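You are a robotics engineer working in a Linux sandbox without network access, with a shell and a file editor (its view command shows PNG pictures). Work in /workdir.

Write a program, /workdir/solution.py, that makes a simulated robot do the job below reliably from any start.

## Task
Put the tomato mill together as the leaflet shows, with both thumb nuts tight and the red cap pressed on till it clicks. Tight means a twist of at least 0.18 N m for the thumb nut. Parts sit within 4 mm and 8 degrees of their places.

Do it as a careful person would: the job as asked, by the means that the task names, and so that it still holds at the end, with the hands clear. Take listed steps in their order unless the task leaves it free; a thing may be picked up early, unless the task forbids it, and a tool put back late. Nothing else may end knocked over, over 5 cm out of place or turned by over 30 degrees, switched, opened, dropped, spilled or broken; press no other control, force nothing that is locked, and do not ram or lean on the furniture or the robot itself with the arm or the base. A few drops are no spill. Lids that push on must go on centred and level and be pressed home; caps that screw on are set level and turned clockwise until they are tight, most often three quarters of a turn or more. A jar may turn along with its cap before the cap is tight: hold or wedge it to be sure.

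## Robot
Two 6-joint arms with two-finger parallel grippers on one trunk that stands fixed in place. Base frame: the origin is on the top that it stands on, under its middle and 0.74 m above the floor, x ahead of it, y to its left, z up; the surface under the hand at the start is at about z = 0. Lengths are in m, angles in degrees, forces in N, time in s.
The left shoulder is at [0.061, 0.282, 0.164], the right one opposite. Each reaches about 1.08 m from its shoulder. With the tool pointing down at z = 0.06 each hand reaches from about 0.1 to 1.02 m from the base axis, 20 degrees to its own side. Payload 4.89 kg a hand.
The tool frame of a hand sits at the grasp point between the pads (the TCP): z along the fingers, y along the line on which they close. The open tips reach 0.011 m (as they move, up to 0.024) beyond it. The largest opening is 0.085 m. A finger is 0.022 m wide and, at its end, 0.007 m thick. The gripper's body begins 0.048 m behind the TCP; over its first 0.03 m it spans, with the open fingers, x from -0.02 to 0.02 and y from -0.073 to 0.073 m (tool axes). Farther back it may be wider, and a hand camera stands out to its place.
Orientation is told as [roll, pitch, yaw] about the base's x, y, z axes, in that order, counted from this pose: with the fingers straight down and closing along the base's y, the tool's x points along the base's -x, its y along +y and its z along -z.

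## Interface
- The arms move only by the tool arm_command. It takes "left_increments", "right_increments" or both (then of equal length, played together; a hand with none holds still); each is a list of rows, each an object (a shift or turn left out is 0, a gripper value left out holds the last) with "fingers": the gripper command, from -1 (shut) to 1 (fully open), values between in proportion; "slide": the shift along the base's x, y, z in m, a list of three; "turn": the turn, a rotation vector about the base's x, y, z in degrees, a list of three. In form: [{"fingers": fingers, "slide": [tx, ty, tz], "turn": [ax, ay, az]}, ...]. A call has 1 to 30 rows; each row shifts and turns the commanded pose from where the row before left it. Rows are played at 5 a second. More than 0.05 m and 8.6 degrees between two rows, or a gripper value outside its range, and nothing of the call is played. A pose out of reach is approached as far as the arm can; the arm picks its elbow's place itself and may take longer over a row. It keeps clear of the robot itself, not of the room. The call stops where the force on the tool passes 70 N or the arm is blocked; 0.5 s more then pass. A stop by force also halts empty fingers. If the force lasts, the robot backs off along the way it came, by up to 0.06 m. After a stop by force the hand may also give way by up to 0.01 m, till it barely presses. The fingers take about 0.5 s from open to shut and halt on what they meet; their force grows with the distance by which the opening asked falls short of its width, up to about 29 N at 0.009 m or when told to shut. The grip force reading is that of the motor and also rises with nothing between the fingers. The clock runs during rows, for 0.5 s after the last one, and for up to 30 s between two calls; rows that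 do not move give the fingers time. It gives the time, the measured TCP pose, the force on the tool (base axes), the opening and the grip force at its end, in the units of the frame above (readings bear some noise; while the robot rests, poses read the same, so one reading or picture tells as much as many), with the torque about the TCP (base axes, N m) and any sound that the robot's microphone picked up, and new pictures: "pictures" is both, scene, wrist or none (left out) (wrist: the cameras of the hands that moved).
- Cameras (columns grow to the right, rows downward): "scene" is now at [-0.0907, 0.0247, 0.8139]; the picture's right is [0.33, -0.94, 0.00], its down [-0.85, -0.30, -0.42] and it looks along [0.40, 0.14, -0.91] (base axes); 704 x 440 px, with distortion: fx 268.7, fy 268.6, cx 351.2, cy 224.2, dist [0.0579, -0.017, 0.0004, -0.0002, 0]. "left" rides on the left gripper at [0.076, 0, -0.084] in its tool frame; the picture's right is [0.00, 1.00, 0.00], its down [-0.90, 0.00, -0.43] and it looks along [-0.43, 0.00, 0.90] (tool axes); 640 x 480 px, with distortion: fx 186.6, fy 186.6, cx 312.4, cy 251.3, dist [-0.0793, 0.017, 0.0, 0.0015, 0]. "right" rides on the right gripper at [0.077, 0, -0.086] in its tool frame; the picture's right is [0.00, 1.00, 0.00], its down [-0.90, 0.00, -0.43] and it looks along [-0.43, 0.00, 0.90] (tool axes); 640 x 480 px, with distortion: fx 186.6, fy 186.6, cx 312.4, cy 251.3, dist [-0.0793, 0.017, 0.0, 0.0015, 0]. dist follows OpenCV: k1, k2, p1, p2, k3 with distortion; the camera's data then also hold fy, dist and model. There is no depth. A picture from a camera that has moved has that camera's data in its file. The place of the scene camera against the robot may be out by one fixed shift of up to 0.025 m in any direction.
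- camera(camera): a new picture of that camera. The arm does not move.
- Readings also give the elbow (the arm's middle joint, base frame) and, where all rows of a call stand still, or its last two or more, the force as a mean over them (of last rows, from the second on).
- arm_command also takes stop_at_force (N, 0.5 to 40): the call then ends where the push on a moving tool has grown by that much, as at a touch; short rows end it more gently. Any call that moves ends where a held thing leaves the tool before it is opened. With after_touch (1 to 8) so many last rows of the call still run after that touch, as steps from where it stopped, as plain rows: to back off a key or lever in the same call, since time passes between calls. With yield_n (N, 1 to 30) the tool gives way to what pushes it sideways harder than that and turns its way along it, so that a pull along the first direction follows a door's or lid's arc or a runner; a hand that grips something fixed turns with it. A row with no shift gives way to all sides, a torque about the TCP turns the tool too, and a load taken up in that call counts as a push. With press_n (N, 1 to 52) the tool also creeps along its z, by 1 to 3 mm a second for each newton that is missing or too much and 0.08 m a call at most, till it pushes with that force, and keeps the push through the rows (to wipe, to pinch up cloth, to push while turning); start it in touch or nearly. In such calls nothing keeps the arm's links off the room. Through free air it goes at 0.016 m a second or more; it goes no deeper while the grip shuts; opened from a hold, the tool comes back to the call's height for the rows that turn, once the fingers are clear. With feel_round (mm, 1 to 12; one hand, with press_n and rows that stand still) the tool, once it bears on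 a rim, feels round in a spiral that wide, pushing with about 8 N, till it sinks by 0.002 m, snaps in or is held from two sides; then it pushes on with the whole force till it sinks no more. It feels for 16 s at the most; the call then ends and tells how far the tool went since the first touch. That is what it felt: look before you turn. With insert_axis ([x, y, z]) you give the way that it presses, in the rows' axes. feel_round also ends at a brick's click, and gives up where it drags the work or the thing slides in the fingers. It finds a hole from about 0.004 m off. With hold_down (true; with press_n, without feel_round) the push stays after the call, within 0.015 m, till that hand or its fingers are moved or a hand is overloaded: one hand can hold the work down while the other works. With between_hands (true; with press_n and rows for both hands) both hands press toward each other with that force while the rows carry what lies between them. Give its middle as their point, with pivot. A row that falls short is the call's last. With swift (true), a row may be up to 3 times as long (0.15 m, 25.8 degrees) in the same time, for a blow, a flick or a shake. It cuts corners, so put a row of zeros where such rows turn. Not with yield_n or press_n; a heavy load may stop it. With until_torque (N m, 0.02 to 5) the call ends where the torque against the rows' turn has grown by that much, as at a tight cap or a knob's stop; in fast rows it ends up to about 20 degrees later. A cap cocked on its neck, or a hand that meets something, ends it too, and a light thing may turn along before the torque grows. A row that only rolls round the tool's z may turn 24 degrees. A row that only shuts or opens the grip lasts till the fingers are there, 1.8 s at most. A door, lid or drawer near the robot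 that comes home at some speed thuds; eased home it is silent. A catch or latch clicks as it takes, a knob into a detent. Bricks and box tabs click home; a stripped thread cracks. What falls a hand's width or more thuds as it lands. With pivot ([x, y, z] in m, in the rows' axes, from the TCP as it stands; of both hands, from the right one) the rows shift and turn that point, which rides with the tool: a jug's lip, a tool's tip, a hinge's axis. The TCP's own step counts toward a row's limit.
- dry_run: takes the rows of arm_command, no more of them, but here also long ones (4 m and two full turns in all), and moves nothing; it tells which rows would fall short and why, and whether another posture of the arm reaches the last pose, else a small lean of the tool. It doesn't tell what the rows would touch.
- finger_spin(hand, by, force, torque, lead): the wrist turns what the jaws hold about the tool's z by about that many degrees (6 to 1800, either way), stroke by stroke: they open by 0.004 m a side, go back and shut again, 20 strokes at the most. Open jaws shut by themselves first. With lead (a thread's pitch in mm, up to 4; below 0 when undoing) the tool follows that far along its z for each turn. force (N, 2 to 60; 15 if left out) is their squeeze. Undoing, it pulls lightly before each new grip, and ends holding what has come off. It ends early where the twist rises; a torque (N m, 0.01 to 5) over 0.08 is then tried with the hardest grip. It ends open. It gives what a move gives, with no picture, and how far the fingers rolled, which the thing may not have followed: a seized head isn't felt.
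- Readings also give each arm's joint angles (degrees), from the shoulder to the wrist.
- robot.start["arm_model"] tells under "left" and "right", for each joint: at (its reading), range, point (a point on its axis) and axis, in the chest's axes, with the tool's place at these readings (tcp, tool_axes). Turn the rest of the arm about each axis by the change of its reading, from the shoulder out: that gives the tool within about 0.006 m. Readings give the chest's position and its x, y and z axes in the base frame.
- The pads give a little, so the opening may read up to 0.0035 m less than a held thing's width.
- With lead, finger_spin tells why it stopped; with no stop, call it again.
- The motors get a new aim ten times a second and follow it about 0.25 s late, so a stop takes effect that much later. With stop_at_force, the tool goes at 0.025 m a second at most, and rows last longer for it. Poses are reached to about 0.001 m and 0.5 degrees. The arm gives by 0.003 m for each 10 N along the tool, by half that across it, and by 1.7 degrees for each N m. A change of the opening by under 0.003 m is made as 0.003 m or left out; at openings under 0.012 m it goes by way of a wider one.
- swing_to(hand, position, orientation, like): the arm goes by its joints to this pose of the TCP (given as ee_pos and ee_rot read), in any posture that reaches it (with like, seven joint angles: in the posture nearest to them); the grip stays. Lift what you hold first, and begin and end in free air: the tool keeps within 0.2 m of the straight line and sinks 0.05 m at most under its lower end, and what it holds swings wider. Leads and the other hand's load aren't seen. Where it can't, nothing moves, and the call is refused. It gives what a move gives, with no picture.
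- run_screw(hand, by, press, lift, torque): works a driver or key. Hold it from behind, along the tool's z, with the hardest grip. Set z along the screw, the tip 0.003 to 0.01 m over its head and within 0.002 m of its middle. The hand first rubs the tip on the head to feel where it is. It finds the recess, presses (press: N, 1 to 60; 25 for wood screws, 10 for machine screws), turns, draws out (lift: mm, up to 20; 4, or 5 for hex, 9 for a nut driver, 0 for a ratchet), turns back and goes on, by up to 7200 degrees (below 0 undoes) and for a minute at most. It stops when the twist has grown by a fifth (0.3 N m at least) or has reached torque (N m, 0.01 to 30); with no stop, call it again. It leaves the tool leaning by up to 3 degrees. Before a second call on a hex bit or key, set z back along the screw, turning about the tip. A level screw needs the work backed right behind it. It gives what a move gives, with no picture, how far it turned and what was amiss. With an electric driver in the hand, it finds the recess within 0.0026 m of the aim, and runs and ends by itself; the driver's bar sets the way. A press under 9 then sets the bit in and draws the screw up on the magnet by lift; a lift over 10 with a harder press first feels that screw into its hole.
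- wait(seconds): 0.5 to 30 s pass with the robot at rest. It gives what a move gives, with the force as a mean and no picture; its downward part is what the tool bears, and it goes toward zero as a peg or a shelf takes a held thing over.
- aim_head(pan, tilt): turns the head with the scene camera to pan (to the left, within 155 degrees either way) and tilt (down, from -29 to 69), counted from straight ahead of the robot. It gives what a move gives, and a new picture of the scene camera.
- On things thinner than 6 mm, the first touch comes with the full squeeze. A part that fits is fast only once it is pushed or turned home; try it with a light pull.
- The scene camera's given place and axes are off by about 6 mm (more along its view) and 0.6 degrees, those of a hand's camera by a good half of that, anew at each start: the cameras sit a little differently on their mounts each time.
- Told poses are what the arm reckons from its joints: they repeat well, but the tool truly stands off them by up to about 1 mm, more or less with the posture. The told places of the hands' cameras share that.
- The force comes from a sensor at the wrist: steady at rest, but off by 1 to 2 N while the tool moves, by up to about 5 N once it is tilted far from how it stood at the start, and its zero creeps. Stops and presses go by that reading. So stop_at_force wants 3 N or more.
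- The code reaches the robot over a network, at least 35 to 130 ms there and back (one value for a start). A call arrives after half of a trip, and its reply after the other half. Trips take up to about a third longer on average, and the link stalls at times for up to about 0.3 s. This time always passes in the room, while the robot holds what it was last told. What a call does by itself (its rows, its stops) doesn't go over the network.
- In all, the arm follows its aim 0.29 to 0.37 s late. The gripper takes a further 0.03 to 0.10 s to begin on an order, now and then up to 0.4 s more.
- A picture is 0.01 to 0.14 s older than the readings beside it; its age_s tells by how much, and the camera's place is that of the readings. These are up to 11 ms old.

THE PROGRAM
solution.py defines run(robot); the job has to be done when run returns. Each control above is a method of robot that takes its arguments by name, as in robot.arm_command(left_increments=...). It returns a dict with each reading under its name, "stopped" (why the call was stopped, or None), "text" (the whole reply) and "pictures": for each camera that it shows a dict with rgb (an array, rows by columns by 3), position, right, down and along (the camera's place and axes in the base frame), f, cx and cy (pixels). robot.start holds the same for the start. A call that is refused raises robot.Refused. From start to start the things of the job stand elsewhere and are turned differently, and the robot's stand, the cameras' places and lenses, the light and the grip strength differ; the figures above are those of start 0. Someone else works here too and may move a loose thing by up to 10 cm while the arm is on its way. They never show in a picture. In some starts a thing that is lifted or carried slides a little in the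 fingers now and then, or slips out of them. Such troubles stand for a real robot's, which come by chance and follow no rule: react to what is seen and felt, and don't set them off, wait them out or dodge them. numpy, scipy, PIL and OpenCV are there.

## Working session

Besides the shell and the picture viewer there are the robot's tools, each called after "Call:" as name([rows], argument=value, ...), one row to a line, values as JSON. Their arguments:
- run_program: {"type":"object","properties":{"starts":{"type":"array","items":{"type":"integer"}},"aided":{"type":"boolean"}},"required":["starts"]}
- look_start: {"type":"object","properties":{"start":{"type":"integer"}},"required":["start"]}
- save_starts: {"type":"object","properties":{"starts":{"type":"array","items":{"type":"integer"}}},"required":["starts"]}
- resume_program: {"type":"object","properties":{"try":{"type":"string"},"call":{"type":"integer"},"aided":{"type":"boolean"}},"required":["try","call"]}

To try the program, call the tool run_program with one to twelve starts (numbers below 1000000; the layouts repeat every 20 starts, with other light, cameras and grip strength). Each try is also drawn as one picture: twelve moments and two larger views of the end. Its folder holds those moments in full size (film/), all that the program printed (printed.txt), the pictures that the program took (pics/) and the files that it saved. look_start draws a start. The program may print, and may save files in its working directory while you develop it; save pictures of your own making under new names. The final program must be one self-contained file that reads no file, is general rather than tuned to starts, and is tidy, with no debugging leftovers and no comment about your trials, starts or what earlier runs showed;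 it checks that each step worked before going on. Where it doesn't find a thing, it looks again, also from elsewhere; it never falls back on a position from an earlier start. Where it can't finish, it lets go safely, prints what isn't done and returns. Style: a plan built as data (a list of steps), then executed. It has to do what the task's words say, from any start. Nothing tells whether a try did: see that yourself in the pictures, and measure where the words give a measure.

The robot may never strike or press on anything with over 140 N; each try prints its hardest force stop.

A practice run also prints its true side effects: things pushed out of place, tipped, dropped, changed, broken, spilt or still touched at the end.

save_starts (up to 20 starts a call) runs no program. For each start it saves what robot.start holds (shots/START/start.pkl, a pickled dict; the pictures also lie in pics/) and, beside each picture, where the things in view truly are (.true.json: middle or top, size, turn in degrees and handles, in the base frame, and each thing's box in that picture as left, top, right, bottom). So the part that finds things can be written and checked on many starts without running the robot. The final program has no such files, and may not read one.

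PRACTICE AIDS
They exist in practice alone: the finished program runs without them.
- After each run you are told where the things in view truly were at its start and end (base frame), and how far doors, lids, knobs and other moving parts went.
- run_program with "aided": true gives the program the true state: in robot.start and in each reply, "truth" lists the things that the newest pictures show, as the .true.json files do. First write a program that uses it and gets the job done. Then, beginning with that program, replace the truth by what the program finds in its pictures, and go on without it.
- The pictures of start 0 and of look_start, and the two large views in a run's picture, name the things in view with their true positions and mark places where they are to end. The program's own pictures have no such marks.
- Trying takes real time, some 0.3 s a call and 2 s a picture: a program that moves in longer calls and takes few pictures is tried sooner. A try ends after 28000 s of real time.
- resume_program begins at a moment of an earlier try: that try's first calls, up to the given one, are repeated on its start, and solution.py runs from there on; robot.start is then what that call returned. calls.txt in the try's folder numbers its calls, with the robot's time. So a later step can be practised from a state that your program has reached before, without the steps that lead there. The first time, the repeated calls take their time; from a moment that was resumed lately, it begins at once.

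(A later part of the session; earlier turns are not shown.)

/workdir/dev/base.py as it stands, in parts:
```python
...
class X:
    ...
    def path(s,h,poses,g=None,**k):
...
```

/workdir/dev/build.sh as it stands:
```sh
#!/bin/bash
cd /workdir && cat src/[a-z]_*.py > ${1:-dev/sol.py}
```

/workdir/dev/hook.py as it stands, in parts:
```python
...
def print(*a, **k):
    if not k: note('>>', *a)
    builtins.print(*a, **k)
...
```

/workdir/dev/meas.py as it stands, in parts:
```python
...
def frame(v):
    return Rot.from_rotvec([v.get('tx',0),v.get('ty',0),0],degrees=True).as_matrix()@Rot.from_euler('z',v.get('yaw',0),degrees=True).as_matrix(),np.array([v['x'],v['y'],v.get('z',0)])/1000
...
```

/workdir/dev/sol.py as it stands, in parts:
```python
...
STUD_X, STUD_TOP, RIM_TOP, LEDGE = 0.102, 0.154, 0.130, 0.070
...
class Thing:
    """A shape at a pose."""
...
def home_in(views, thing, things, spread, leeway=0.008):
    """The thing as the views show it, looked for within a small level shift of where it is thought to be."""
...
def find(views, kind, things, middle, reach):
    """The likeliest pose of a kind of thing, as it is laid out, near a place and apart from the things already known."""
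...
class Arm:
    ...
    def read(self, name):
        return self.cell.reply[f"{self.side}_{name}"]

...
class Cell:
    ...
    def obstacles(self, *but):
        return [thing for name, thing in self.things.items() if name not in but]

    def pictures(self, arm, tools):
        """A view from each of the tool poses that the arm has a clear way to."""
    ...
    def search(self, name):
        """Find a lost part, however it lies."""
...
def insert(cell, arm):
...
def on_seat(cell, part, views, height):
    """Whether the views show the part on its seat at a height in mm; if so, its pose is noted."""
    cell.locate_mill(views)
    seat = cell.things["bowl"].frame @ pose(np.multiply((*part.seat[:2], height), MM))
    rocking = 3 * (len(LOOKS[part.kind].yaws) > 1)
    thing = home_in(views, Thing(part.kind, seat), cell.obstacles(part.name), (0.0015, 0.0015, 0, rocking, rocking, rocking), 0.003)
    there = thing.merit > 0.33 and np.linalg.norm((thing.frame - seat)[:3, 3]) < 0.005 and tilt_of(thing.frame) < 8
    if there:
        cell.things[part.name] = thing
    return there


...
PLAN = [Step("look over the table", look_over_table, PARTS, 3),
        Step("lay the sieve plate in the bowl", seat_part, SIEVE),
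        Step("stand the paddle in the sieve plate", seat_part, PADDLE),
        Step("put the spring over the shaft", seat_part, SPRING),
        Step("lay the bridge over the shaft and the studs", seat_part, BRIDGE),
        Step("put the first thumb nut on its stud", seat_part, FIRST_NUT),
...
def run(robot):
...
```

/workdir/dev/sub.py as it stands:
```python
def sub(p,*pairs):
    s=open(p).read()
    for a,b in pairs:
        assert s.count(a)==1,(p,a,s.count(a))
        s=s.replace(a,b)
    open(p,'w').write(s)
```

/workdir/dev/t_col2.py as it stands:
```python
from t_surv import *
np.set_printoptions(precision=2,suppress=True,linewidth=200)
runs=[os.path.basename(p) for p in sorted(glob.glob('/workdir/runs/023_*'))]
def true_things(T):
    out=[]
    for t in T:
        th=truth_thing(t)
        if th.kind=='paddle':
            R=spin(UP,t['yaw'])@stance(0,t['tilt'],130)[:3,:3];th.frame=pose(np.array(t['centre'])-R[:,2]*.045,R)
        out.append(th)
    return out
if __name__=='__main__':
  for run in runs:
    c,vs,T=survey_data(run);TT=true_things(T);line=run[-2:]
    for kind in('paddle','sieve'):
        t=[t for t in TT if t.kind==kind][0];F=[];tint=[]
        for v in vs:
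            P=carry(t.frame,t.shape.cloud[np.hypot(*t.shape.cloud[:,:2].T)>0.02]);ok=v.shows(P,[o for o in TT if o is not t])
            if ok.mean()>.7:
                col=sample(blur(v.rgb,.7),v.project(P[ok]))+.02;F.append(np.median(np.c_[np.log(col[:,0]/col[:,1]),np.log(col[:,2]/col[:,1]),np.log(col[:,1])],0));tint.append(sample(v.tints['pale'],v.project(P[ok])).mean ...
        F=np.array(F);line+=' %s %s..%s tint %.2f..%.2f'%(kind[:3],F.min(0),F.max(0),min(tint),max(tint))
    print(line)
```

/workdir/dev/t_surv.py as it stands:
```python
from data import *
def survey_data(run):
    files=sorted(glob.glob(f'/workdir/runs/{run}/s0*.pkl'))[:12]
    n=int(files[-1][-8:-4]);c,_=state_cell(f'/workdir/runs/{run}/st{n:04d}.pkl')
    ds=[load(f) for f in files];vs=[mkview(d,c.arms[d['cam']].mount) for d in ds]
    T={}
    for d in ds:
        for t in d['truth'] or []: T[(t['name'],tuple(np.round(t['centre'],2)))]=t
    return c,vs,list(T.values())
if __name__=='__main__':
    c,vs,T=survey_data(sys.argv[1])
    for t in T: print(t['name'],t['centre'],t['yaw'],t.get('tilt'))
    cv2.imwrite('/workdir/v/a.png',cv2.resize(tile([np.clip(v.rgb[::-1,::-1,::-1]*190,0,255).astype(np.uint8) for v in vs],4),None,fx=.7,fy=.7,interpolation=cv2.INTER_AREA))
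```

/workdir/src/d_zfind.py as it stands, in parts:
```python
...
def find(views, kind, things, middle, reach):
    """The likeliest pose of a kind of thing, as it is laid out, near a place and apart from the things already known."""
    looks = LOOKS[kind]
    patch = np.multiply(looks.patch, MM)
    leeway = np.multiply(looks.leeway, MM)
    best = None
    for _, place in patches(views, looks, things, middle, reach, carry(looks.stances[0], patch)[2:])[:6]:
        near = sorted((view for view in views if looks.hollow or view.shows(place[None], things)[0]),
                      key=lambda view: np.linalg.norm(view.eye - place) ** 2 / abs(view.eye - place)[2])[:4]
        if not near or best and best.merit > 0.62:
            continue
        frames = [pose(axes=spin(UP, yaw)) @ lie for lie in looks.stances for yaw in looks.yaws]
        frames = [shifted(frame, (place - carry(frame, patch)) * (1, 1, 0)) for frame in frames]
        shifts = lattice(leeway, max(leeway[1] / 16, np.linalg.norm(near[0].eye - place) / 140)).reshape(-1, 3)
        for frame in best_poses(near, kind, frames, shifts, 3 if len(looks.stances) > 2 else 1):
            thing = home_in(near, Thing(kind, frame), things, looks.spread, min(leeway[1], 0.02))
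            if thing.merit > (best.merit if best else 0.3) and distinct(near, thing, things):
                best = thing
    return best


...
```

```bash
cd /workdir; cat dev/t_find2.py; ls runs/031_start121 | head -30; cat src/d_view.py | head -220
```

```text
from t_col2 import *
from multiprocessing import Pool
def one(run):
    if run in RUNS: vs,TT=prepared(run)
    else: c,vs,T=survey_data(run);TT=true_things(T)
    known=[];out=[];t00=time.time()
    for k in ['bowl','leaflet']+[p.kind for p in sorted(PARTS,key=lambda p:-SHAPES[p.kind].extent)]+['paddle holder']:
        g=find(vs[:3] if k=='bowl' else vs,k,known,*((known[0].frame[:2,3]+(0.02,0),(0.35,0.62)) if known else ((0.35,0),0.7)));tt=[t for t in TT if t.kind==k]
        if not g: out.append(k[:3]+' NONE');continue
        if not tt: out.append(k[:3]+' ?');continue
        t=min(tt,key=lambda t:np.linalg.norm(t.middle-g.middle))
        if k=='bowl': known.append(t)
        else: known.append(g)
        e=np.linalg.norm(carry(g.frame,(0,0,.045))-t.t['centre'] if k=='paddle' else (g.frame-t.frame)[:3,3])*1e3
        dy=wrap(yaw_of(g.frame)-yaw_of(t.frame))*(len(LOOKS[k].yaws)>1)
        if k=='bridge': dy=wrap(2*dy)/2
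        out.append('%s %s%.0f%s(%.0f)'%(k[:3],'!!' if e>(25 if k in('bowl','leaflet') else 5) or abs(dy)>10 else '',e,'/%.0f'%dy if abs(dy)>3 else '',g.merit*100))
    if os.environ.get('F'):
        out.append('| false')
        for k in [p.kind for p in PARTS if p is not SECOND_NUT]:
            g=find(vs,k,known,known[0].frame[:2,3]+(0.02,0),(0.35,0.62));out.append('%s %.0f'%(k[:3],g.merit*100) if g else '')
    return run[-2:]+' %2.0fs '%(time.time()-t00)+' '.join(out)
if __name__=='__main__':
    rs=[os.path.basename(p) for a in sys.argv[1:] for p in sorted(glob.glob('/workdir/runs/%s*'%a))]
    with Pool(2) as p:
        for l in p.imap(one,rs): print(l,flush=True)
calls.txt
film
film.png
log.txt
pics
printed.txt
s0007.pkl
s0009.pkl
s0011.pkl
s0013.pkl
s0015.pkl
s0017.pkl
s0024.pkl
s0026.pkl
s0028.pkl
s0030.pkl
s0032.pkl
s0034.pkl
s0037.pkl
s0044.pkl
s0047.pkl
s0054.pkl
s0057.pkl
s0064.pkl
s0067.pkl
s0074.pkl
s0077.pkl
s0084.pkl
s0087.pkl
s0095.pkl


# ---------------------------------------------------------------- pictures

TABLE_COLOUR = np.array([1.0, 0.84, 0.42], np.float32)

# Middle and spread of log(red / green), log(blue / green) and log(green) in a balanced picture.
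COLOURS = {"table": ((0.17, -0.66, -0.14), (0.025, 0.06, 0.25)),
           "pale": ((0.08, -0.32, -0.3), (0.035, 0.11, 0.38)),
           "black": ((0.15, -0.44, -1.4), (0.07, 0.17, 0.33)),
           "blue": ((-0.11, 0.12, -0.75), (0.09, 0.12, 0.4)),
           "wood": ((0.36, -0.62, -0.68), (0.1, 0.13, 0.3)),
           "brass": ((0.26, -0.95, -0.3), (0.06, 0.17, 0.35)),
           "red": ((1.05, -0.45, -1.2), (0.22, 0.2, 0.35))}


def sample(image, uv):
    """An image's values at any stack of pixel places."""
    flat = uv.reshape(-1, 2).astype(np.float32)
    padded = np.resize(flat, (len(flat) // 1024 + 1, 1024, 2))
    values = cv2.remap(image, padded, None, cv2.INTER_LINEAR, borderMode=cv2.BORDER_REPLICATE)
    return values.reshape(-1, *image.shape[2:])[:len(flat)].reshape(uv.shape[:-1] + image.shape[2:])


def blur(image, sigma):
    return cv2.GaussianBlur(image, (0, 0), sigma)


def balanced(rgb):
    """The picture with colour cast and uneven light taken out, going by the yellow table."""
    small = blur(rgb, 2)[2::4, 2::4] + 1
    red, green, blue = np.moveaxis(small, -1, 0)
    yellow = np.where((green < red * 1.02) & (green > red * 0.68) & (red > np.median(red) * 0.7), 1 - blue / green, 0)
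    cast = np.median(small[yellow >= np.percentile(yellow, 95) - 0.1], axis=0)
    red, green, blue = np.moveaxis(small / cast, -1, 0)
    table = np.exp(-((red / green - 0.98) / 0.08) ** 2 - ((blue / green - 1.1) / 0.22) ** 2) * np.clip(green * 5 - 1.5, 0, 1)
    light = (blur(table * green, 7) + 0.03) / (blur(table, 7) + 0.03)
    return rgb * TABLE_COLOUR / cast / cv2.resize(light, rgb.shape[1::-1])[..., None]


def gripper_hulls(opening):
    """Convex pieces, in the tool frame, that cover the gripper as its camera sees it."""
    tip, half = tip_reach(opening), opening / 2
    pieces = [[(x, y, z) for x in (-0.03, 0.03) for y in (-0.04, 0.04) for z in (-0.059, -0.1)]]
    for side in (-1, 1):
        pad = [(half, tip), (half + 0.007, tip), (half + 0.013, tip - 0.012), (half, tip - 0.04), (half + 0.014, tip - 0.04)]
        link = [(half + 0.001, tip - 0.04), (half + 0.03, tip - 0.044), (0.004 + half / 8, -0.075), (0.08 + half / 4, -0.095)]
        pieces += [[(x, side * y, z) for x in (-0.011, 0.011) for y, z in pad],
                   [(x, side * y, z) for x in (-0.012, 0.014) for y, z in link]]
    return [np.array(piece) for piece in pieces]


class View:
    """A picture of a hand's camera, with the hand's pose and the robot's balls when it was taken."""

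    def __init__(self, picture, tool, opening, robot, mount):
        self.rgb = balanced(picture["rgb"].astype(np.float32))
        self.glare = (picture["rgb"].min(2) > 215).astype(np.float32)
        self.lens = picture["f"], picture["fy"], picture["cx"], picture["cy"], picture["dist"]
        self.told = pose(picture["position"], np.transpose([picture["right"], picture["down"], picture["along"]]))
        self.tool, self.opening, self.robot, self.load = tool, opening, robot, None
        self.set_mount(mount)

    def set_mount(self, mount):
        """Correct the camera's told place, and mark the pixels that the gripper leaves free."""
        self.frame = self.told @ mount
        self.eye = self.frame[:3, 3]
        self.free = np.zeros(self.rgb.shape[:2], np.float32)
        self.free[4:-4, 4:-4] = 1
        for piece in gripper_hulls(self.opening):
            cv2.fillConvexPoly(self.free, cv2.convexHull(self.project(carry(self.tool, piece)).astype(np.int32)), 0)
        self.free = cv2.erode(self.free, np.ones((3, 3)))

    def project(self, points, frame=None):
        frame = self.frame if frame is None else frame
        local = (points - frame[:3, 3]) @ frame[:3, :3]
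        depth = np.maximum(local[..., 2], 1e-3)
        x, y = np.clip(local[..., 0] / depth, -9, 9), np.clip(local[..., 1] / depth, -9, 9)
        fx, fy, cx, cy, (k1, k2, p1, p2, _) = self.lens
        r2 = np.minimum(x * x + y * y, 6)
        bulge = 1 + r2 * (k1 + k2 * r2)
        return np.stack([fx * (x * bulge + 2 * p1 * x * y + p2 * (r2 + 2 * x * x)) + cx,
                         fy * (y * bulge + 2 * p2 * x * y + p1 * (r2 + 2 * y * y)) + cy], -1)

    def shows(self, points, things):
        """Which points lie in the picture with neither the robot nor one of the things before them."""
        shown = sample(self.free, self.project(points)) > 0.99
        points = points[shown]
        rays, lengths = unit(self.eye - points), np.linalg.norm(self.eye - points, axis=1)[:, None]

        def chords(centres, radii):
            from_eye = rays @ (self.eye - centres).T
            half = np.sqrt(np.maximum(radii ** 2 - ((self.eye - centres) ** 2).sum(1) + from_eye ** 2, 0))
            return np.maximum(lengths - from_eye - half, 0.0012), np.minimum(lengths - from_eye + half, lengths)

        clear = np.greater_equal(*chords(self.robot[:, :3], self.robot[:, 3])).all(1)
        for thing in [*things, self.load] if self.load else things:
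            gone, end = np.squeeze(chords(thing.middle[None], thing.shape.extent), -1)
            for _ in range(30):
                live = np.flatnonzero(clear & (gone < end))
                if not len(live):
                    break
                apart = thing.distance(points[live] + rays[live] * gone[live, None])
                clear[live[apart < -0.0002]] = False
                gone[live] += np.maximum(apart, 0) + 0.0012
        shown[shown] = clear
        return shown

    def level(self, points, height):
        """Where the camera's rays through the points pass a height."""
        return self.eye + (points - self.eye) * (height - self.eye[2]) / (points[..., 2:] - self.eye[2])

    def outline(self, thing, things=None):
        """The thing's edge points in its own frame, their pixels and normals; given things, only those shown."""
        edges = thing.shape.edges(carry(inverse(thing.frame), self.eye))
        if things is not None:
            edges = edges[self.shows(carry(thing.frame, edges[:, :3]), [thing, *things])]
        return edges

    def trace(self, frame, edges, camera=None):
        """Where edge points fall in the picture, and the edges' normals there."""
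        uv = self.project(carry(frame, edges[:, :3]), camera)
        along = unit(self.project(carry(frame, edges[:, :3] + edges[:, 3:] * 1e-4), camera) - uv)
        return uv, along[:, ::-1] * (-1, 1)

    def nearest_edges(self, uv, normals, radius):
        """For each pixel place, how far along its normal the likeliest edge lies, and how strong it is."""
        steps = np.arange(-radius - 2, radius + 2.01, 0.25)
        line = uv[:, None] + normals[:, None] * steps[:, None]
        profile = sum(sample(self.rgb, line + normals[:, None, ::-1] * (-k, k)) for k in (-1, 0, 1)) / 3
        slope = np.linalg.norm(gaussian_filter1d(profile, 2.5, axis=1, order=1), axis=2) * 4
        before, here, after = slope[:, 7:-9], slope[:, 8:-8], slope[:, 9:-7]
        merit = np.sqrt(here) * (here >= before) * (here > after) * np.exp(-0.85 * (steps[8:-8] / radius) ** 2)
        best = np.arange(len(uv)), merit.argmax(1)
        bend = np.minimum(before[best] - 2 * here[best] + after[best], -1e-9)
        return steps[8:-8][best[1]] + 0.125 * (before[best] - after[best]) / bend, here[best] * (merit[best] > 0)

    @cached_property
    def grain(self):
        """At each pixel, the direction across the edge there as a doubled angle; short where there is no edge."""
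        smooth = blur(self.rgb, 0.7)
        du, dv = cv2.Sobel(smooth, -1, 1, 0, scale=1 / 8), cv2.Sobel(smooth, -1, 0, 1, scale=1 / 8)
        uu, vv, uv = (blur(product.sum(2), 0.9) for product in (du * du, dv * dv, du * dv))
        return np.dstack([uu - vv, 2 * uv]) / (uu + vv + 0.03 ** 2)[..., None]

    @cached_property
    def soft_grain(self):
        return blur(self.grain * self.free[..., None], 0.8)

    @cached_property
    def tints(self):
        """For each colour, how likely each pixel is to show it."""
        red, green, blue = np.moveaxis(np.log(blur(self.rgb, 0.7) + 0.02), -1, 0)
        features = np.dstack([red - green, blue - green, green])
        odds = {name: (1 + (((features - np.float32(middle)) / np.float32(spread)) ** 2).sum(2) / 8) ** -5.5
                      / np.float32(np.prod(spread) ** 0.5) for name, (middle, spread) in COLOURS.items()}
        total = sum(odds.values()) + 0.05
        return {name: chance / total for name, chance in odds.items()}


def doubled(normals):
    """Directions as their doubled angles, so that opposite ones are alike."""
    return np.stack([normals[:, 0] ** 2 - normals[:, 1] ** 2, 2 * normals[:, 0] * normals[:, 1]], -1)


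def nudged(frame, step):
    """A frame shifted (m) and turned (degrees) along its own axes."""
    return frame @ pose(step[:3], spin(step[3:], 1))


def settle_on(misfit, spread, start, scale):
    """Robust least squares, each unknown held near zero within its spread."""
    free = np.flatnonzero(spread)
    x, probes = start.copy(), np.diag(spread * 1e-3)[free]
    for _ in range(4):
        error = misfit(x)
        slopes = np.stack([misfit(x + probe) - error for probe in probes], 1) * 1e3
        weighted = slopes.T / (1 + (error / scale) ** 2) / (2 * scale) ** 2
        step = np.linalg.solve(weighted @ slopes + np.eye(len(free)), weighted @ error + x[free] / spread[free])
        x[free] -= spread[free] * step
    return x


def fit(views, thing, spread, things=(), radii=(4, 2.5, 1.5, 1.5), about=None, mount=np.zeros(6)):
    """Move a thing till its edges lie on those in the views; with `mount`, the views' camera too.

    spread: how far it may be off along and about each axis of the frame `about` (else its own), in m and degrees.
    Gives the thing as fitted and the change to the camera's mount.
    """
    about = thing.frame if about is None else about
    within = inverse(about) @ thing.frame
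    x, outlines = np.zeros(12), []
    for turn, radius in enumerate(radii):
        now = Thing(thing.kind, nudged(about, x[:6]) @ within)
        if turn % 2 == 0:
            outlines = [(view, view.outline(now, things)) for view in views]
        matches = []
        for view, edges in outlines:
            if len(edges):
                uv, normals = view.trace(now.frame, edges, nudged(view.frame, x[6:]))
                offsets, strength = view.nearest_edges(uv, normals, radius)
                real = strength > 0.02
                matches.append((view, edges[real, :3], (uv + normals * offsets[:, None])[real], normals[real]))
        if not matches:
            break

        def misfit(trial):
            frame = nudged(about, trial[:6]) @ within
            return np.concatenate([((view.project(carry(frame, points), nudged(view.frame, trial[6:])) - uv) * normals).sum(1)
                                   for view, points, uv, normals in matches])

        x = settle_on(misfit, np.r_[spread, mount], x, max(0.35, radius / 5))
    return Thing(thing.kind, nudged(about, x[:6]) @ within), nudged(np.eye(4), x[6:])
```

```bash
cd /workdir; cat src/c_shapes.py
```

```text
# ---------------------------------------------------------------- the things' shapes
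# Sizes are written in mm and kept in m. A solid tells its signed distance and its edges (points and tangents).

MM = 0.001


def segment(a, b, spacing):
    a, b = np.asarray(a, float), np.asarray(b, float)
    count = max(2, int(np.linalg.norm(b - a) / spacing))
    points = a + (b - a) * ((np.arange(count) + 0.5) / count)[:, None]
    return np.hstack([points, np.tile(unit(b - a), (count, 1))])


def ring(centre, radius, z, spacing):
    count = max(10, int(2 * np.pi * radius / spacing))
    angle = (np.arange(count) + 0.5) * 2 * np.pi / count
    cos, sin = np.cos(angle), np.sin(angle)
    return np.stack([centre[0] + radius * cos, centre[1] + radius * sin, z + 0 * cos, -sin, cos, 0 * cos], 1)


def overhang(*excess):
    """Signed distance from how far a point lies beyond each pair of faces."""
    excess = np.stack(excess)
    return np.sqrt((np.maximum(excess, 0) ** 2).sum(0)) + np.minimum(excess.max(0), 0)


class Round:
    """A cylinder or cone, perhaps bored. shows: t, b (top, bottom), T, B (the same of the bore), s (sides)."""

    def __init__(self, colour, z, radius, bore=0, at=(0, 0), shows="tbTs"):
        self.colour, self.shows = colour, shows
        self.z, self.at = np.multiply(z, MM), np.multiply(at, MM)
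        self.radius, self.bore = np.broadcast_to(radius, 2) * MM, np.broadcast_to(bore, 2) * MM

    def distance(self, p):
        r, z = np.hypot(p[..., 0] - self.at[0], p[..., 1] - self.at[1]), p[..., 2]
        radial = r - np.interp(z, self.z, self.radius)
        if self.bore.any():
            radial = np.maximum(radial, np.interp(z, self.z, self.bore) - r)
        slope = (self.radius[1] - self.radius[0]) / (self.z[1] - self.z[0])
        return overhang(radial / np.hypot(1, slope), np.maximum(self.z[0] - z, z - self.z[1]))

    def edges(self, eye, spacing):
        rims = {"b": (self.radius[0], 0), "t": (self.radius[1], 1), "B": (self.bore[0], 0), "T": (self.bore[1], 1)}
        found = [ring(self.at, r, self.z[end], spacing) for key, (r, end) in rims.items() if key in self.shows and r]
        dx, dy = eye[:2] - self.at
        level = self.radius[0] + (self.radius[1] - self.radius[0]) * (eye[2] - self.z[0]) / (self.z[1] - self.z[0])
        if "s" in self.shows and abs(level) < np.hypot(dx, dy):
            for angle in np.arctan2(dy, dx) + np.array([-1, 1]) * np.arccos(level / np.hypot(dx, dy)):
                out = np.array([np.cos(angle), np.sin(angle)])
                found.append(segment(*[(*(self.at + out * r), z) for r, z in zip(self.radius, self.z)], spacing))
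        return found

    def points(self, spacing):
        levels = np.linspace(*self.z, int(np.ptp(self.z) / spacing) + 2)
        found = []
        for z in levels:
            inner, outer = np.interp(z, self.z, self.bore), np.interp(z, self.z, self.radius)
            count = int((outer - inner) / spacing) + 1
            found += [ring(self.at, inner + (outer - inner) * (k + 0.5) / count, z, spacing) for k in range(count)]
        return np.vstack(found)[:, :3]


class Hoop:
    """A ring of round wire about the z axis."""

    def __init__(self, colour, z, radius, wire):
        self.colour, self.z, self.radius, self.wire = colour, z * MM, radius * MM, wire * MM

    def distance(self, p):
        return np.hypot(np.hypot(p[..., 0], p[..., 1]) - self.radius, p[..., 2] - self.z) - self.wire

    def edges(self, eye, spacing):
        core = ring((0, 0), self.radius, self.z, spacing)
        aside = np.hstack([unit(np.cross(core[:, 3:], eye - core[:, :3])) * self.wire, 0 * core[:, 3:]])
        return [core + aside, core - aside]

    def points(self, spacing):
        return ring((0, 0), self.radius, self.z, spacing)[:, :3]


class Block:
    """A box, with round holes (x, radius) or a square one marked on its faces, perhaps leant back about x."""

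    def __init__(self, colour, x, y, z, holes=(), square=0, lean=0, shows=True):
        self.colour, self.holes, self.square, self.shows = colour, holes, square * MM, shows
        self.low, self.high = np.transpose([x, y, z]) * MM
        self.axes = spin((1, 0, 0), -lean)

    def distance(self, p):
        p = p @ self.axes
        return overhang(*np.moveaxis(np.maximum(self.low - p, p - self.high), -1, 0))

    def edges(self, eye, spacing):
        if not self.shows:
            return []
        corners = [np.where([i & 1, i & 2, i & 4], self.high, self.low) for i in range(8)]
        found = [segment(corners[i], corners[i | bit], spacing) for i in range(8) for bit in (1, 2, 4) if not i & bit]
        face = self.high[2] if eye[2] > self.high[2] else self.low[2]
        found += [ring((x * MM, 0), radius * MM, face, spacing / 2) for x, radius in self.holes]
        if self.square:
            a = self.square
            found += [segment((a * u, a * v, face), (-a * v, a * u, face), spacing) for u in (-1, 1) for v in (-1, 1)]
        return [np.hstack([e[:, :3] @ self.axes.T, e[:, 3:] @ self.axes.T]) for e in found]

    def points(self, spacing):
        counts = ((self.high - self.low) / spacing).astype(int) + 1
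        grid = np.stack(np.meshgrid(*[(np.arange(n) + 0.5) / n for n in counts]), -1).reshape(-1, 3)
        return (self.low + grid * (self.high - self.low)) @ self.axes.T


class Blade:
    """The paddle's blade: five sixths of a turn of a screw."""

    colour, SWEEP, INNER, OUTER = "pale", np.radians(300), 0.014, 0.049

    def height(self, angle):
        return 0.0223 - 0.0188 * angle / self.SWEEP

    def at(self, radius, angle):
        return np.stack([radius * np.cos(angle), radius * np.sin(angle), self.height(angle) + 0 * radius], -1)

    def distance(self, p):
        r, angle = np.hypot(p[..., 0], p[..., 1]), np.arctan2(p[..., 1], p[..., 0]) % (2 * np.pi)
        past = np.minimum(angle - self.SWEEP, 2 * np.pi - angle) * r
        return overhang(r - self.OUTER, np.abs(p[..., 2] - self.height(angle) + 0.0004) - 0.0008,
                        np.where(angle > self.SWEEP, past, -1))

    def edges(self, eye, spacing):
        angle = np.linspace(0.04, self.SWEEP - 0.04, int(self.SWEEP * self.OUTER / spacing))
        rim = self.at(self.OUTER, angle)
        return [np.hstack([rim, unit(self.at(self.OUTER, angle + 0.01) - rim)])] + [
            segment(self.at(self.INNER + 0.002, end), self.at(self.OUTER, end), spacing / 1.5) for end in (0.0, self.SWEEP)]

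    def points(self, spacing):
        return np.vstack([self.at(r, np.linspace(0.1, self.SWEEP - 0.1, int(self.SWEEP * r / spacing) + 2))
                          for r in np.arange(self.OUTER - 0.003, self.INNER, -spacing)])


class Shape:
    """A kind of thing: its solids, and how far apart its edges are sampled."""

    def __init__(self, solids, spacing):
        self.solids, self.spacing = solids, spacing * MM
        clouds = [solid.points(self.spacing * 2) for solid in solids]
        self.cloud = np.vstack(clouds)
        self.colours = np.concatenate([[solid.colour] * len(cloud) for solid, cloud in zip(solids, clouds)])
        self.middle = (self.cloud.min(0) + self.cloud.max(0)) / 2
        self.extent = np.linalg.norm(self.cloud - self.middle, axis=1).max() + self.spacing * 2

    def distance(self, points):
        return np.min([solid.distance(points) for solid in self.solids], axis=0)

    def edges(self, eye):
        return np.vstack([edge for solid in self.solids for edge in solid.edges(eye, self.spacing)])


STUD_X, STUD_TOP, RIM_TOP, LEDGE = 0.102, 0.154, 0.130, 0.070

SHAPES = {
    "bowl": Shape([Hoop("blue", 128.2, 87.9, 3.4),
                   Round("pale", (77.6, 126.3), (56.5, 87.5), (53.8, 85.2), shows="B"),
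                   Round("pale", (66.7, 70), 56.5, 45.7, shows="B"),
                   Round("pale", (70, 77.6), 56.5, 53.8, shows="")]
                  + [Block("blue", sorted((s * 88, s * 115.8)), (-12.75, 12.75), (122, 129.7)) for s in (-1, 1)]
                  + [Round("pale", (130, 154), 3, at=(s * 102, 0), shows="s") for s in (-1, 1)]
                  + [Round("black", z, r, at=(s * at, t * at), shows="") for s in (-1, 1) for t in (-1, 1)
                     for z, r, at in (((0, 8), 12, 72.5), ((8, 55), 8, 70), ((55, 100), 10, 64))], 4),
    "sieve": Shape([Round("pale", (0, 2.6), 52.8, shows="tb"), Round("pale", (2.6, 18.5), 11, 4.5, shows="tTs")], 3),
    "paddle": Shape([Blade(), Round("pale", (0, 14), 3.7, shows=""), Round("pale", (14, 23.2), 14.2, shows="t"),
                     Round("pale", (23.2, 68.6), 6.35, shows="ts"),
                     Block("pale", (-4.25, 4.25), (-4.25, 4.25), (68.6, 80)),
                     Round("pale", (80, 90), 2.6, shows="ts")], 3),
    "spring": Shape([Round("black", (1.5, 31.5), 10.2, 7.2, shows="tbs")], 2),
    "bridge": Shape([Block("blue", (-115.9, 115.9), (-12.95, 12.95), (0, 8), holes=((-102, 3.6), (0, 7.05), (102, 3.6)))], 4),
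    "nut": Shape([Round("brass", (5, 16), 12, 3.6), Round("brass", (0, 5), 7.2, 3.6, shows="tbBs")], 2),
    "crank": Shape([Block("pale", (-12, 12), (-12, 12), (0, 10.3), square=4.4),
                    Block("pale", (12, 76), (-6.75, 6.75), (0, 5)),
                    Round("wood", (5, 28), (9, 12.3), at=(68, 0), shows="s"),
                    Round("wood", (28, 46), (12.3, 8), at=(68, 0), shows="ts")], 2.5),
    "cap": Shape([Round("red", (0, 13.7), 10.8, 3.6, shows="tbBs"), Round("red", (13.7, 18), (10.8, 7.8), shows="ts")], 2),
    "paddle holder": Shape([Round("wood", (0, 6), 45, shows="tb"), Round("wood", (6, 28), 10, 4.5, shows="tTs")], 3),
    "bridge holder": Shape([Block("wood", (s * 55 - 6, s * 55 + 6), (-30, 30), (0, 12)) for s in (-1, 1)]
                           + [Block("wood", (-49, 49), (s * 26 - 4, s * 26 + 4), (0, 5)) for s in (-1, 1)], 4),
    "leaflet": Shape([Block("pale", (-210, 210), (0, 3), (0, 298), lean=27.5),
                      Block("pale", (-210, 210), (80, 190), (0, 120), shows=False)], 10),
}


class Thing:
    """A shape at a pose."""

    def __init__(self, kind, frame):
        self.kind, self.shape, self.frame = kind, SHAPES[kind], frame
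        self.merit = 0.0

    @property
    def middle(self):
        return carry(self.frame, self.shape.middle)

    @property
    def lowest(self):
        return carry(self.frame, self.shape.cloud)[:, 2].min()

    def distance(self, points, within=0.06):
        """Signed distance of points in the base frame; beyond `within` only a lower bound."""
        apart = np.linalg.norm(points - self.middle, axis=-1) - self.shape.extent
        near = apart < within
        apart[near] = self.shape.distance(carry(inverse(self.frame), points[near]))
        return apart

    def overlaps(self, other):
        return (other.distance(carry(self.frame, self.shape.cloud)) < 0.001).mean() > 0.4

    def upended(self):
        centre = pose(self.shape.middle)
        return Thing(self.kind, self.frame @ centre @ pose(axes=spin((1, 0, 0), 180)) @ inverse(centre))
```

```bash
cd /workdir; python3 - <<'E'
import sys; sys.path.insert(0,'dev')
from sub import sub
sub('src/d_zfind.py',("3 if len(looks.stances) > 2 else 1","3 if len(looks.stances) > 1 else 1"))
E
dev/build.sh; cd dev; time python3 t_find2.py 031 030 2>&1 | tail -30
```

```text
14 12s bow ? lea ? bri ? pad ? sie ? cra ? spr ? nut ? nut ? cap ? pad ?
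15 19s bow ? lea ? bri ? pad ? sie ? cra ? spr ? nut ? nut ? cap ? pad ?
16 11s bow ? lea ? bri ? pad ? sie ? cra ? spr ? nut ? nut ? cap ? pad ?
17 17s bow ? lea ? bri ? pad ? sie ? cra ? spr ? nut ? nut ? cap ? pad ?
18 17s bow ? lea ? bri ? pad ? sie ? cra ? spr ? nut ? nut ? cap ? pad ?
19 17s bow ? lea ? bri ? pad ? sie ? cra ? spr ? nut ? nut ? cap ? pad NONE
20 20s bow ? lea ? bri ? pad ? sie ? cra ? spr ? nut ? nut ? cap ? pad NONE
21 21s bow ? lea ? bri ? pad ? sie ? cra ? spr ? nut ? nut ? cap ? pad ?
22 19s bow ? lea ? bri ? pad ? sie ? cra ? spr ? nut ? nut ? cap ? pad ?
23 18s bow ? lea ? bri ? pad ? sie ? cra ? spr ? nut ? nut ? cap ? pad ?
24 19s bow ? lea ? bri ? pad ? sie ? cra ? spr ? nut ? nut ? cap ? pad ?
25 19s bow ? lea ? bri ? pad ? sie ? cra ? spr ? nut ? nut ? cap ? pad ?
02 19s bow ? lea ? bri ? pad ? sie ? cra ? spr ? nut ? nut ? cap ? pad ?
03 18s bow ? lea ? bri ? pad ? sie ? cra ? spr ? nut ? nut ? cap ? pad ?
04 20s bow ? lea ? bri ? pad ? sie ? cra ? spr ? nut ? nut ? cap ? pad ?
05 19s bow ? lea ? bri ? pad ? sie ? cra ? spr ? nut ? nut ? cap ? pad ?
06 18s bow ? lea ? bri ? pad ? sie ? cra ? spr ? nut ? nut ? cap ? pad ?
07 21s bow ? lea ? bri ? pad ? sie ? cra ? spr NONE nut ? nut ? cap ? pad ?
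08 18s bow ? lea ? bri ? pad ? sie ? cra ? spr ? nut ? nut ? cap ? pad ?
09 18s bow ? lea ? bri ? pad ? sie ? cra ? spr ? nut ? nut ? cap ? pad ?
10 14s bow ? lea ? bri ? pad ? sie ? cra ? spr ? nut ? nut ? cap ? pad NONE
11 20s bow ? lea ? bri ? pad ? sie ? cra ? spr ? nut ? nut ? cap ? pad ?
12 17s bow ? lea ? bri ? pad ? sie ? cra ? spr ? nut ? nut ? cap ? pad ?
13 20s bow ? lea ? bri ? pad ? sie ? cra NONE spr ? nut ? nut ? cap NONE pad ?
real	3m50.180s
user	7m4.356s
sys	0m6.898s
```

```bash
cd /workdir/dev; cat > t_bridge.py <<'E'
from t_col2 import *
from multiprocessing import Pool
def one(run):
    c,vs,T=survey_data(run)
    known=[]
    for k in ['bowl','leaflet','bridge']:
        g=find(vs[:3] if k=='bowl' else vs,k,known,*((known[0].frame[:2,3]+(0.02,0),(0.35,0.62)) if known else ((0.35,0),0.7)))
        known.append(g)
    return run[-3:]+' %s m%.2f'%(np.round(g.frame[:3,3]*1e3,1),g.merit)
if __name__=='__main__':
    rs=[os.path.basename(p) for a in sys.argv[1:] for p in sorted(glob.glob('/workdir/runs/%s*'%a))]
    with Pool(2) as p:
        for l in p.imap(one,rs): print(l,flush=True)
E
python3 t_bridge.py 031; grep -h "survey cpu" ../runs/03[01]*/trace.txt | grep -o "bridge \[[^]]*\] m[0-9.]*"; grep -n "def survey_data" -A16 *.py | head -40
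```

```text
114 [ 369.9 -188.8   11.8] m0.77
115 [ 387.7 -265.6   11.3] m0.76
116 [318.5 -77.4  10.9] m0.76
117 [ 399.3 -228.9   10.3] m0.76
118 [ 342.6 -187.6   13.3] m0.76
119 [ 365.5 -234.9   12. ] m0.73
120 [ 192.6 -157.2   11.8] m0.77
121 [ 347.9 -130.1   10.1] m0.74
122 [ 298.  -190.8   12.6] m0.76
123 [ 192.4 -126.9   12.2] m0.79
124 [ 240.2 -175.5   10.8] m0.78
125 [370.3 -85.6   9.9] m0.76
bridge [ 298. -190.   13.] m0.75
bridge [ 192. -128.   11.] m0.78
bridge [ 240. -175.   11.] m0.77
bridge [370. -85.  11.] m0.76
bridge [ 314. -127.   11.] m0.78
bridge [ 386. -185.   11.] m0.76
bridge [264. -73.  12.] m0.77
bridge [331. -83.  10.] m0.78
bridge [ 314. -226.   11.] m0.77
bridge [277. -31.  11.] m0.76
bridge [ 392. -182.   11.] m0.75
bridge [ 290. -189.   13.] m0.79
bridge [ 370. -189.   12.] m0.77
bridge [ 388. -266.   11.] m0.76
bridge [319. -77.  12.] m0.76
bridge [ 399. -229.   10.] m0.76
bridge [ 343. -188.   13.] m0.76
bridge [ 365. -235.   12.] m0.74
bridge [ 193. -157.   12.] m0.77
bridge [ 347. -133.    4.] m0.72
bridge [ 298. -191.   13.] m0.76
bridge [ 192. -127.   12.] m0.79
bridge [ 240. -175.   11.] m0.78
bridge [370. -85.  11.] m0.75
t_surv.py:2:def survey_data(run):
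t_surv.py-3-    files=sorted(glob.glob(f'/workdir/runs/{run}/s0*.pkl'))[:12]
t_surv.py-4-    n=int(files[-1][-8:-4]);c,_=state_cell(f'/workdir/runs/{run}/st{n:04d}.pkl')
t_surv.py-5-    ds=[load(f) for f in files];vs=[mkview(d,c.arms[d['cam']].mount) for d in ds]
t_surv.py-6-    T={}
t_surv.py-7-    for d in ds:
t_surv.py-8-        for t in d['truth'] or []: T[(t['name'],tuple(np.round(t['centre'],2)))]=t
t_surv.py-9-    return c,vs,list(T.values())
t_surv.py-10-if __name__=='__main__':
t_surv.py-11-    c,vs,T=survey_data(sys.argv[1])
t_surv.py-12-    for t in T: print(t['name'],t['centre'],t['yaw'],t.get('tilt'))
t_surv.py-13-    cv2.imwrite('/workdir/v/a.png',cv2.resize(tile([np.clip(v.rgb[::-1,::-1,::-1]*190,0,255).astype(np.uint8) for v in vs],4),None,fx=.7,fy=.7,interpolation=cv2.INTER_AREA))
```

```bash
cd /workdir; python3 - <<'E'
s=open('src/a_head.py').read()
doc='''"""Put the tomato mill together.

The hand cameras find the bowl and the parts by fitting their known shapes to the pictures. One arm works at a time.
Each part is taken, measured in the fingers against its seat, let down by touch and then seen to be there. The thumb
nuts are spun down till they bear the twist and the cap is pressed till it clicks. PLAN, at the end, lists the steps.

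Poses are 4 x 4 frames in m; angles are in degrees.
"""
'''
if not s.startswith('"""'):
    open('src/a_head.py','w').write(doc+s)
E
dev/build.sh; python3 - <<'E'
import ast,re,collections
src=open('/workdir/dev/sol.py').read()
t=ast.parse(src)
uses=collections.Counter()
for n in ast.walk(t):
    if isinstance(n,ast.Name) and isinstance(n.ctx,ast.Load): uses[n.id]+=1
    if isinstance(n,ast.Attribute) and isinstance(n.ctx,ast.Load): uses[n.attr]+=1
defs=set()
for n in ast.walk(t):
    if isinstance(n,(ast.FunctionDef,ast.ClassDef)): defs.add(n.name)
    if isinstance(n,ast.Name) and isinstance(n.ctx,ast.Store): defs.add(n.id)
    if isinstance(n,ast.Attribute) and isinstance(n.ctx,ast.Store): defs.add(n.attr)
    if isinstance(n,ast.arg): defs.add(n.arg)
    if isinstance(n,(ast.Import,ast.ImportFrom)):
        for a in n.names: defs.add(a.asname or a.name)
print('unused',[d for d in defs if not uses[d]])
# per-function unused locals
for f in ast.walk(t):
    if isinstance(f,ast.FunctionDef):
        st={n.id for n in ast.walk(f) if isinstance(n,ast.Name) and isinstance(n.ctx,ast.Store)}|{a.arg for a in f.args.args}
        ld={n.id for n in ast.walk(f) if isinstance(n,ast.Name) and isinstance(n.ctx,ast.Load)}
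        u=st-ld-{'_','self'}
        if u: print(f.name,u)
L=src.split('\n');print(len(L),max(map(len,L)),sum(len(l)>130 for l in L))
print([l for l in L if re.search(r'open\(|pickle|truth|trial|debug|TODO|\bstarts?\b',l)])
E
```

```text
unused ['score', 'LEDGE', 'RIM_TOP', '__init__', 'STUD_X', '_', 'run', 'STUD_TOP']
best_poses {'score'}
edges {'eye'}
1903 134 6
['    """Where an arm\'s links lie for given tool poses, in the elbow-up posture that it starts in."""', '    def __init__(self, side, start):', '        self.hub = np.add(start["chest position"], start["arm_model"][side]["point"][0])', 'def settle_on(misfit, spread, start, scale):', '    x, probes = start.copy(), np.diag(spread * 1e-3)[free]', '        def misfit(trial):', '            frame = nudged(about, trial[:6]) @ within', '            return np.concatenate([((view.project(carry(frame, points), nudged(view.frame, trial[6:])) - uv) * normals).sum(1)', '        self.starts, self.table = points - self.rays * radius, view.level(points, 0)', '        self.shown = view.shows(self.starts, things) & (np.linalg.norm(grid, axis=-1) <= 1)', '        points, rays = carry(local, self.starts), self.rays @ thing.frame[:3, :3]', '        self.robot, self.reply = robot, robot.start']
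```

```bash
cd /workdir; python3 - <<'E'
import sys; sys.path.insert(0,'dev')
from sub import sub
sub('src/c_shapes.py',("STUD_X, STUD_TOP, RIM_TOP, LEDGE = 0.102, 0.154, 0.130, 0.070\n\n",""))
sub('src/d_view.py',("The thing's edge points in its own frame, their pixels and normals; given things, only those shown.","The thing's edge points and tangents in its own frame; given things, only those that they leave in sight."),
 ("def misfit(trial):","def misfit(guess):"),("trial[:6]","guess[:6]"),("trial[6:]","guess[6:]"))
sub('src/h_seat.py',("    thing = home_in(views, Thing(part.kind, seat), cell.obstacles(part.name), (0.0015, 0.0015, 0, rocking, rocking, rocking), 0.003)\n",
"    spread = (0.0015, 0.0015, 0, rocking, rocking, rocking)\n    thing = home_in(views, Thing(part.kind, seat), cell.obstacles(part.name), spread, 0.003)\n"))
E
grep -n "STUD_X\|STUD_TOP\|RIM_TOP\|LEDGE" dev/*.py | grep -v sol.py | head -3; dev/build.sh; awk 'length>126{print FILENAME": "FNR": "$0}' src/*.py
```

```text
src/b_kin.py: 31:             balls.append(beads((x, side * (half + 0.0035), tip - 0.0036), (x, side * (half + 0.0035), tip - 0.036), 0.0037, 6))
src/d_zfind.py: 43:     "bridge": Looks("blue", (0, 0, 8), 60, [stance(12), stance(0)], range(-90, 90, 3), (0.004, 0.004, 0.001, 0, 0, 3), (90, 20),
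src/d_zfind.py: 46:     "paddle": Looks("pale", (0, 0, 14), 44, [stance(0, 14, 130), stance(14)] + [stance(7, 19, side) for side in range(0, 360, 45)],
src/d_zfind.py: 104:             score += (sample(view.soft_grain, uv + np.tensordot(shifts, slopes, 1)) * doubled(normals)).sum((1, 2)) / (len(edges) + 5)
src/d_zfind.py: 243:     best = min(tried + [fit(views, thing, play_of(thing), things, about=pose(thing.middle))[0] for thing in tried], key=misfit)
src/f_cell.py: 32:         bowl, change = fit(remount(views, mount), bowl, (0.02, 0.02, 0, 0, 0, 5), radii=radii, mount=(0.005,) * 3 + (0.6,) * 3)
src/f_cell.py: 112:                 tools += sorted(compress(stack, arm.room(stack, WIDEST, self.obstacles(), alone=True) > 0.008), key=hidden)[:1]
src/f_cell.py: 186:         """What might be a lost part: looked for round its last place, then all over the table, and each time from close by."""
src/g_take.py: 112:     return np.array([abs(wrap(yaw_of(tool @ pose(axes=FINGERS_DOWN)) - arm.linkage.bearing(tool[:3, 3]))) for tool in tools]) / 180
src/g_take.py: 122:     room = np.min([arm.room([raised(tool, rise) for tool in tools], grip.width * MM + 0.012, cell.obstacles(part.name), alone=True)
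src/g_take.py: 230:         room = np.minimum(arm.room(tools, WIDEST, cell.obstacles(), arm.load), arm.room(tools @ RETREAT, WIDEST, cell.obstacles()))
src/h_seat.py: 174:         reply = arm.command("finger_spin", hand=arm.side, by=degrees, lead=PITCH * np.sign(degrees), torque=torque, force=squeeze)
```

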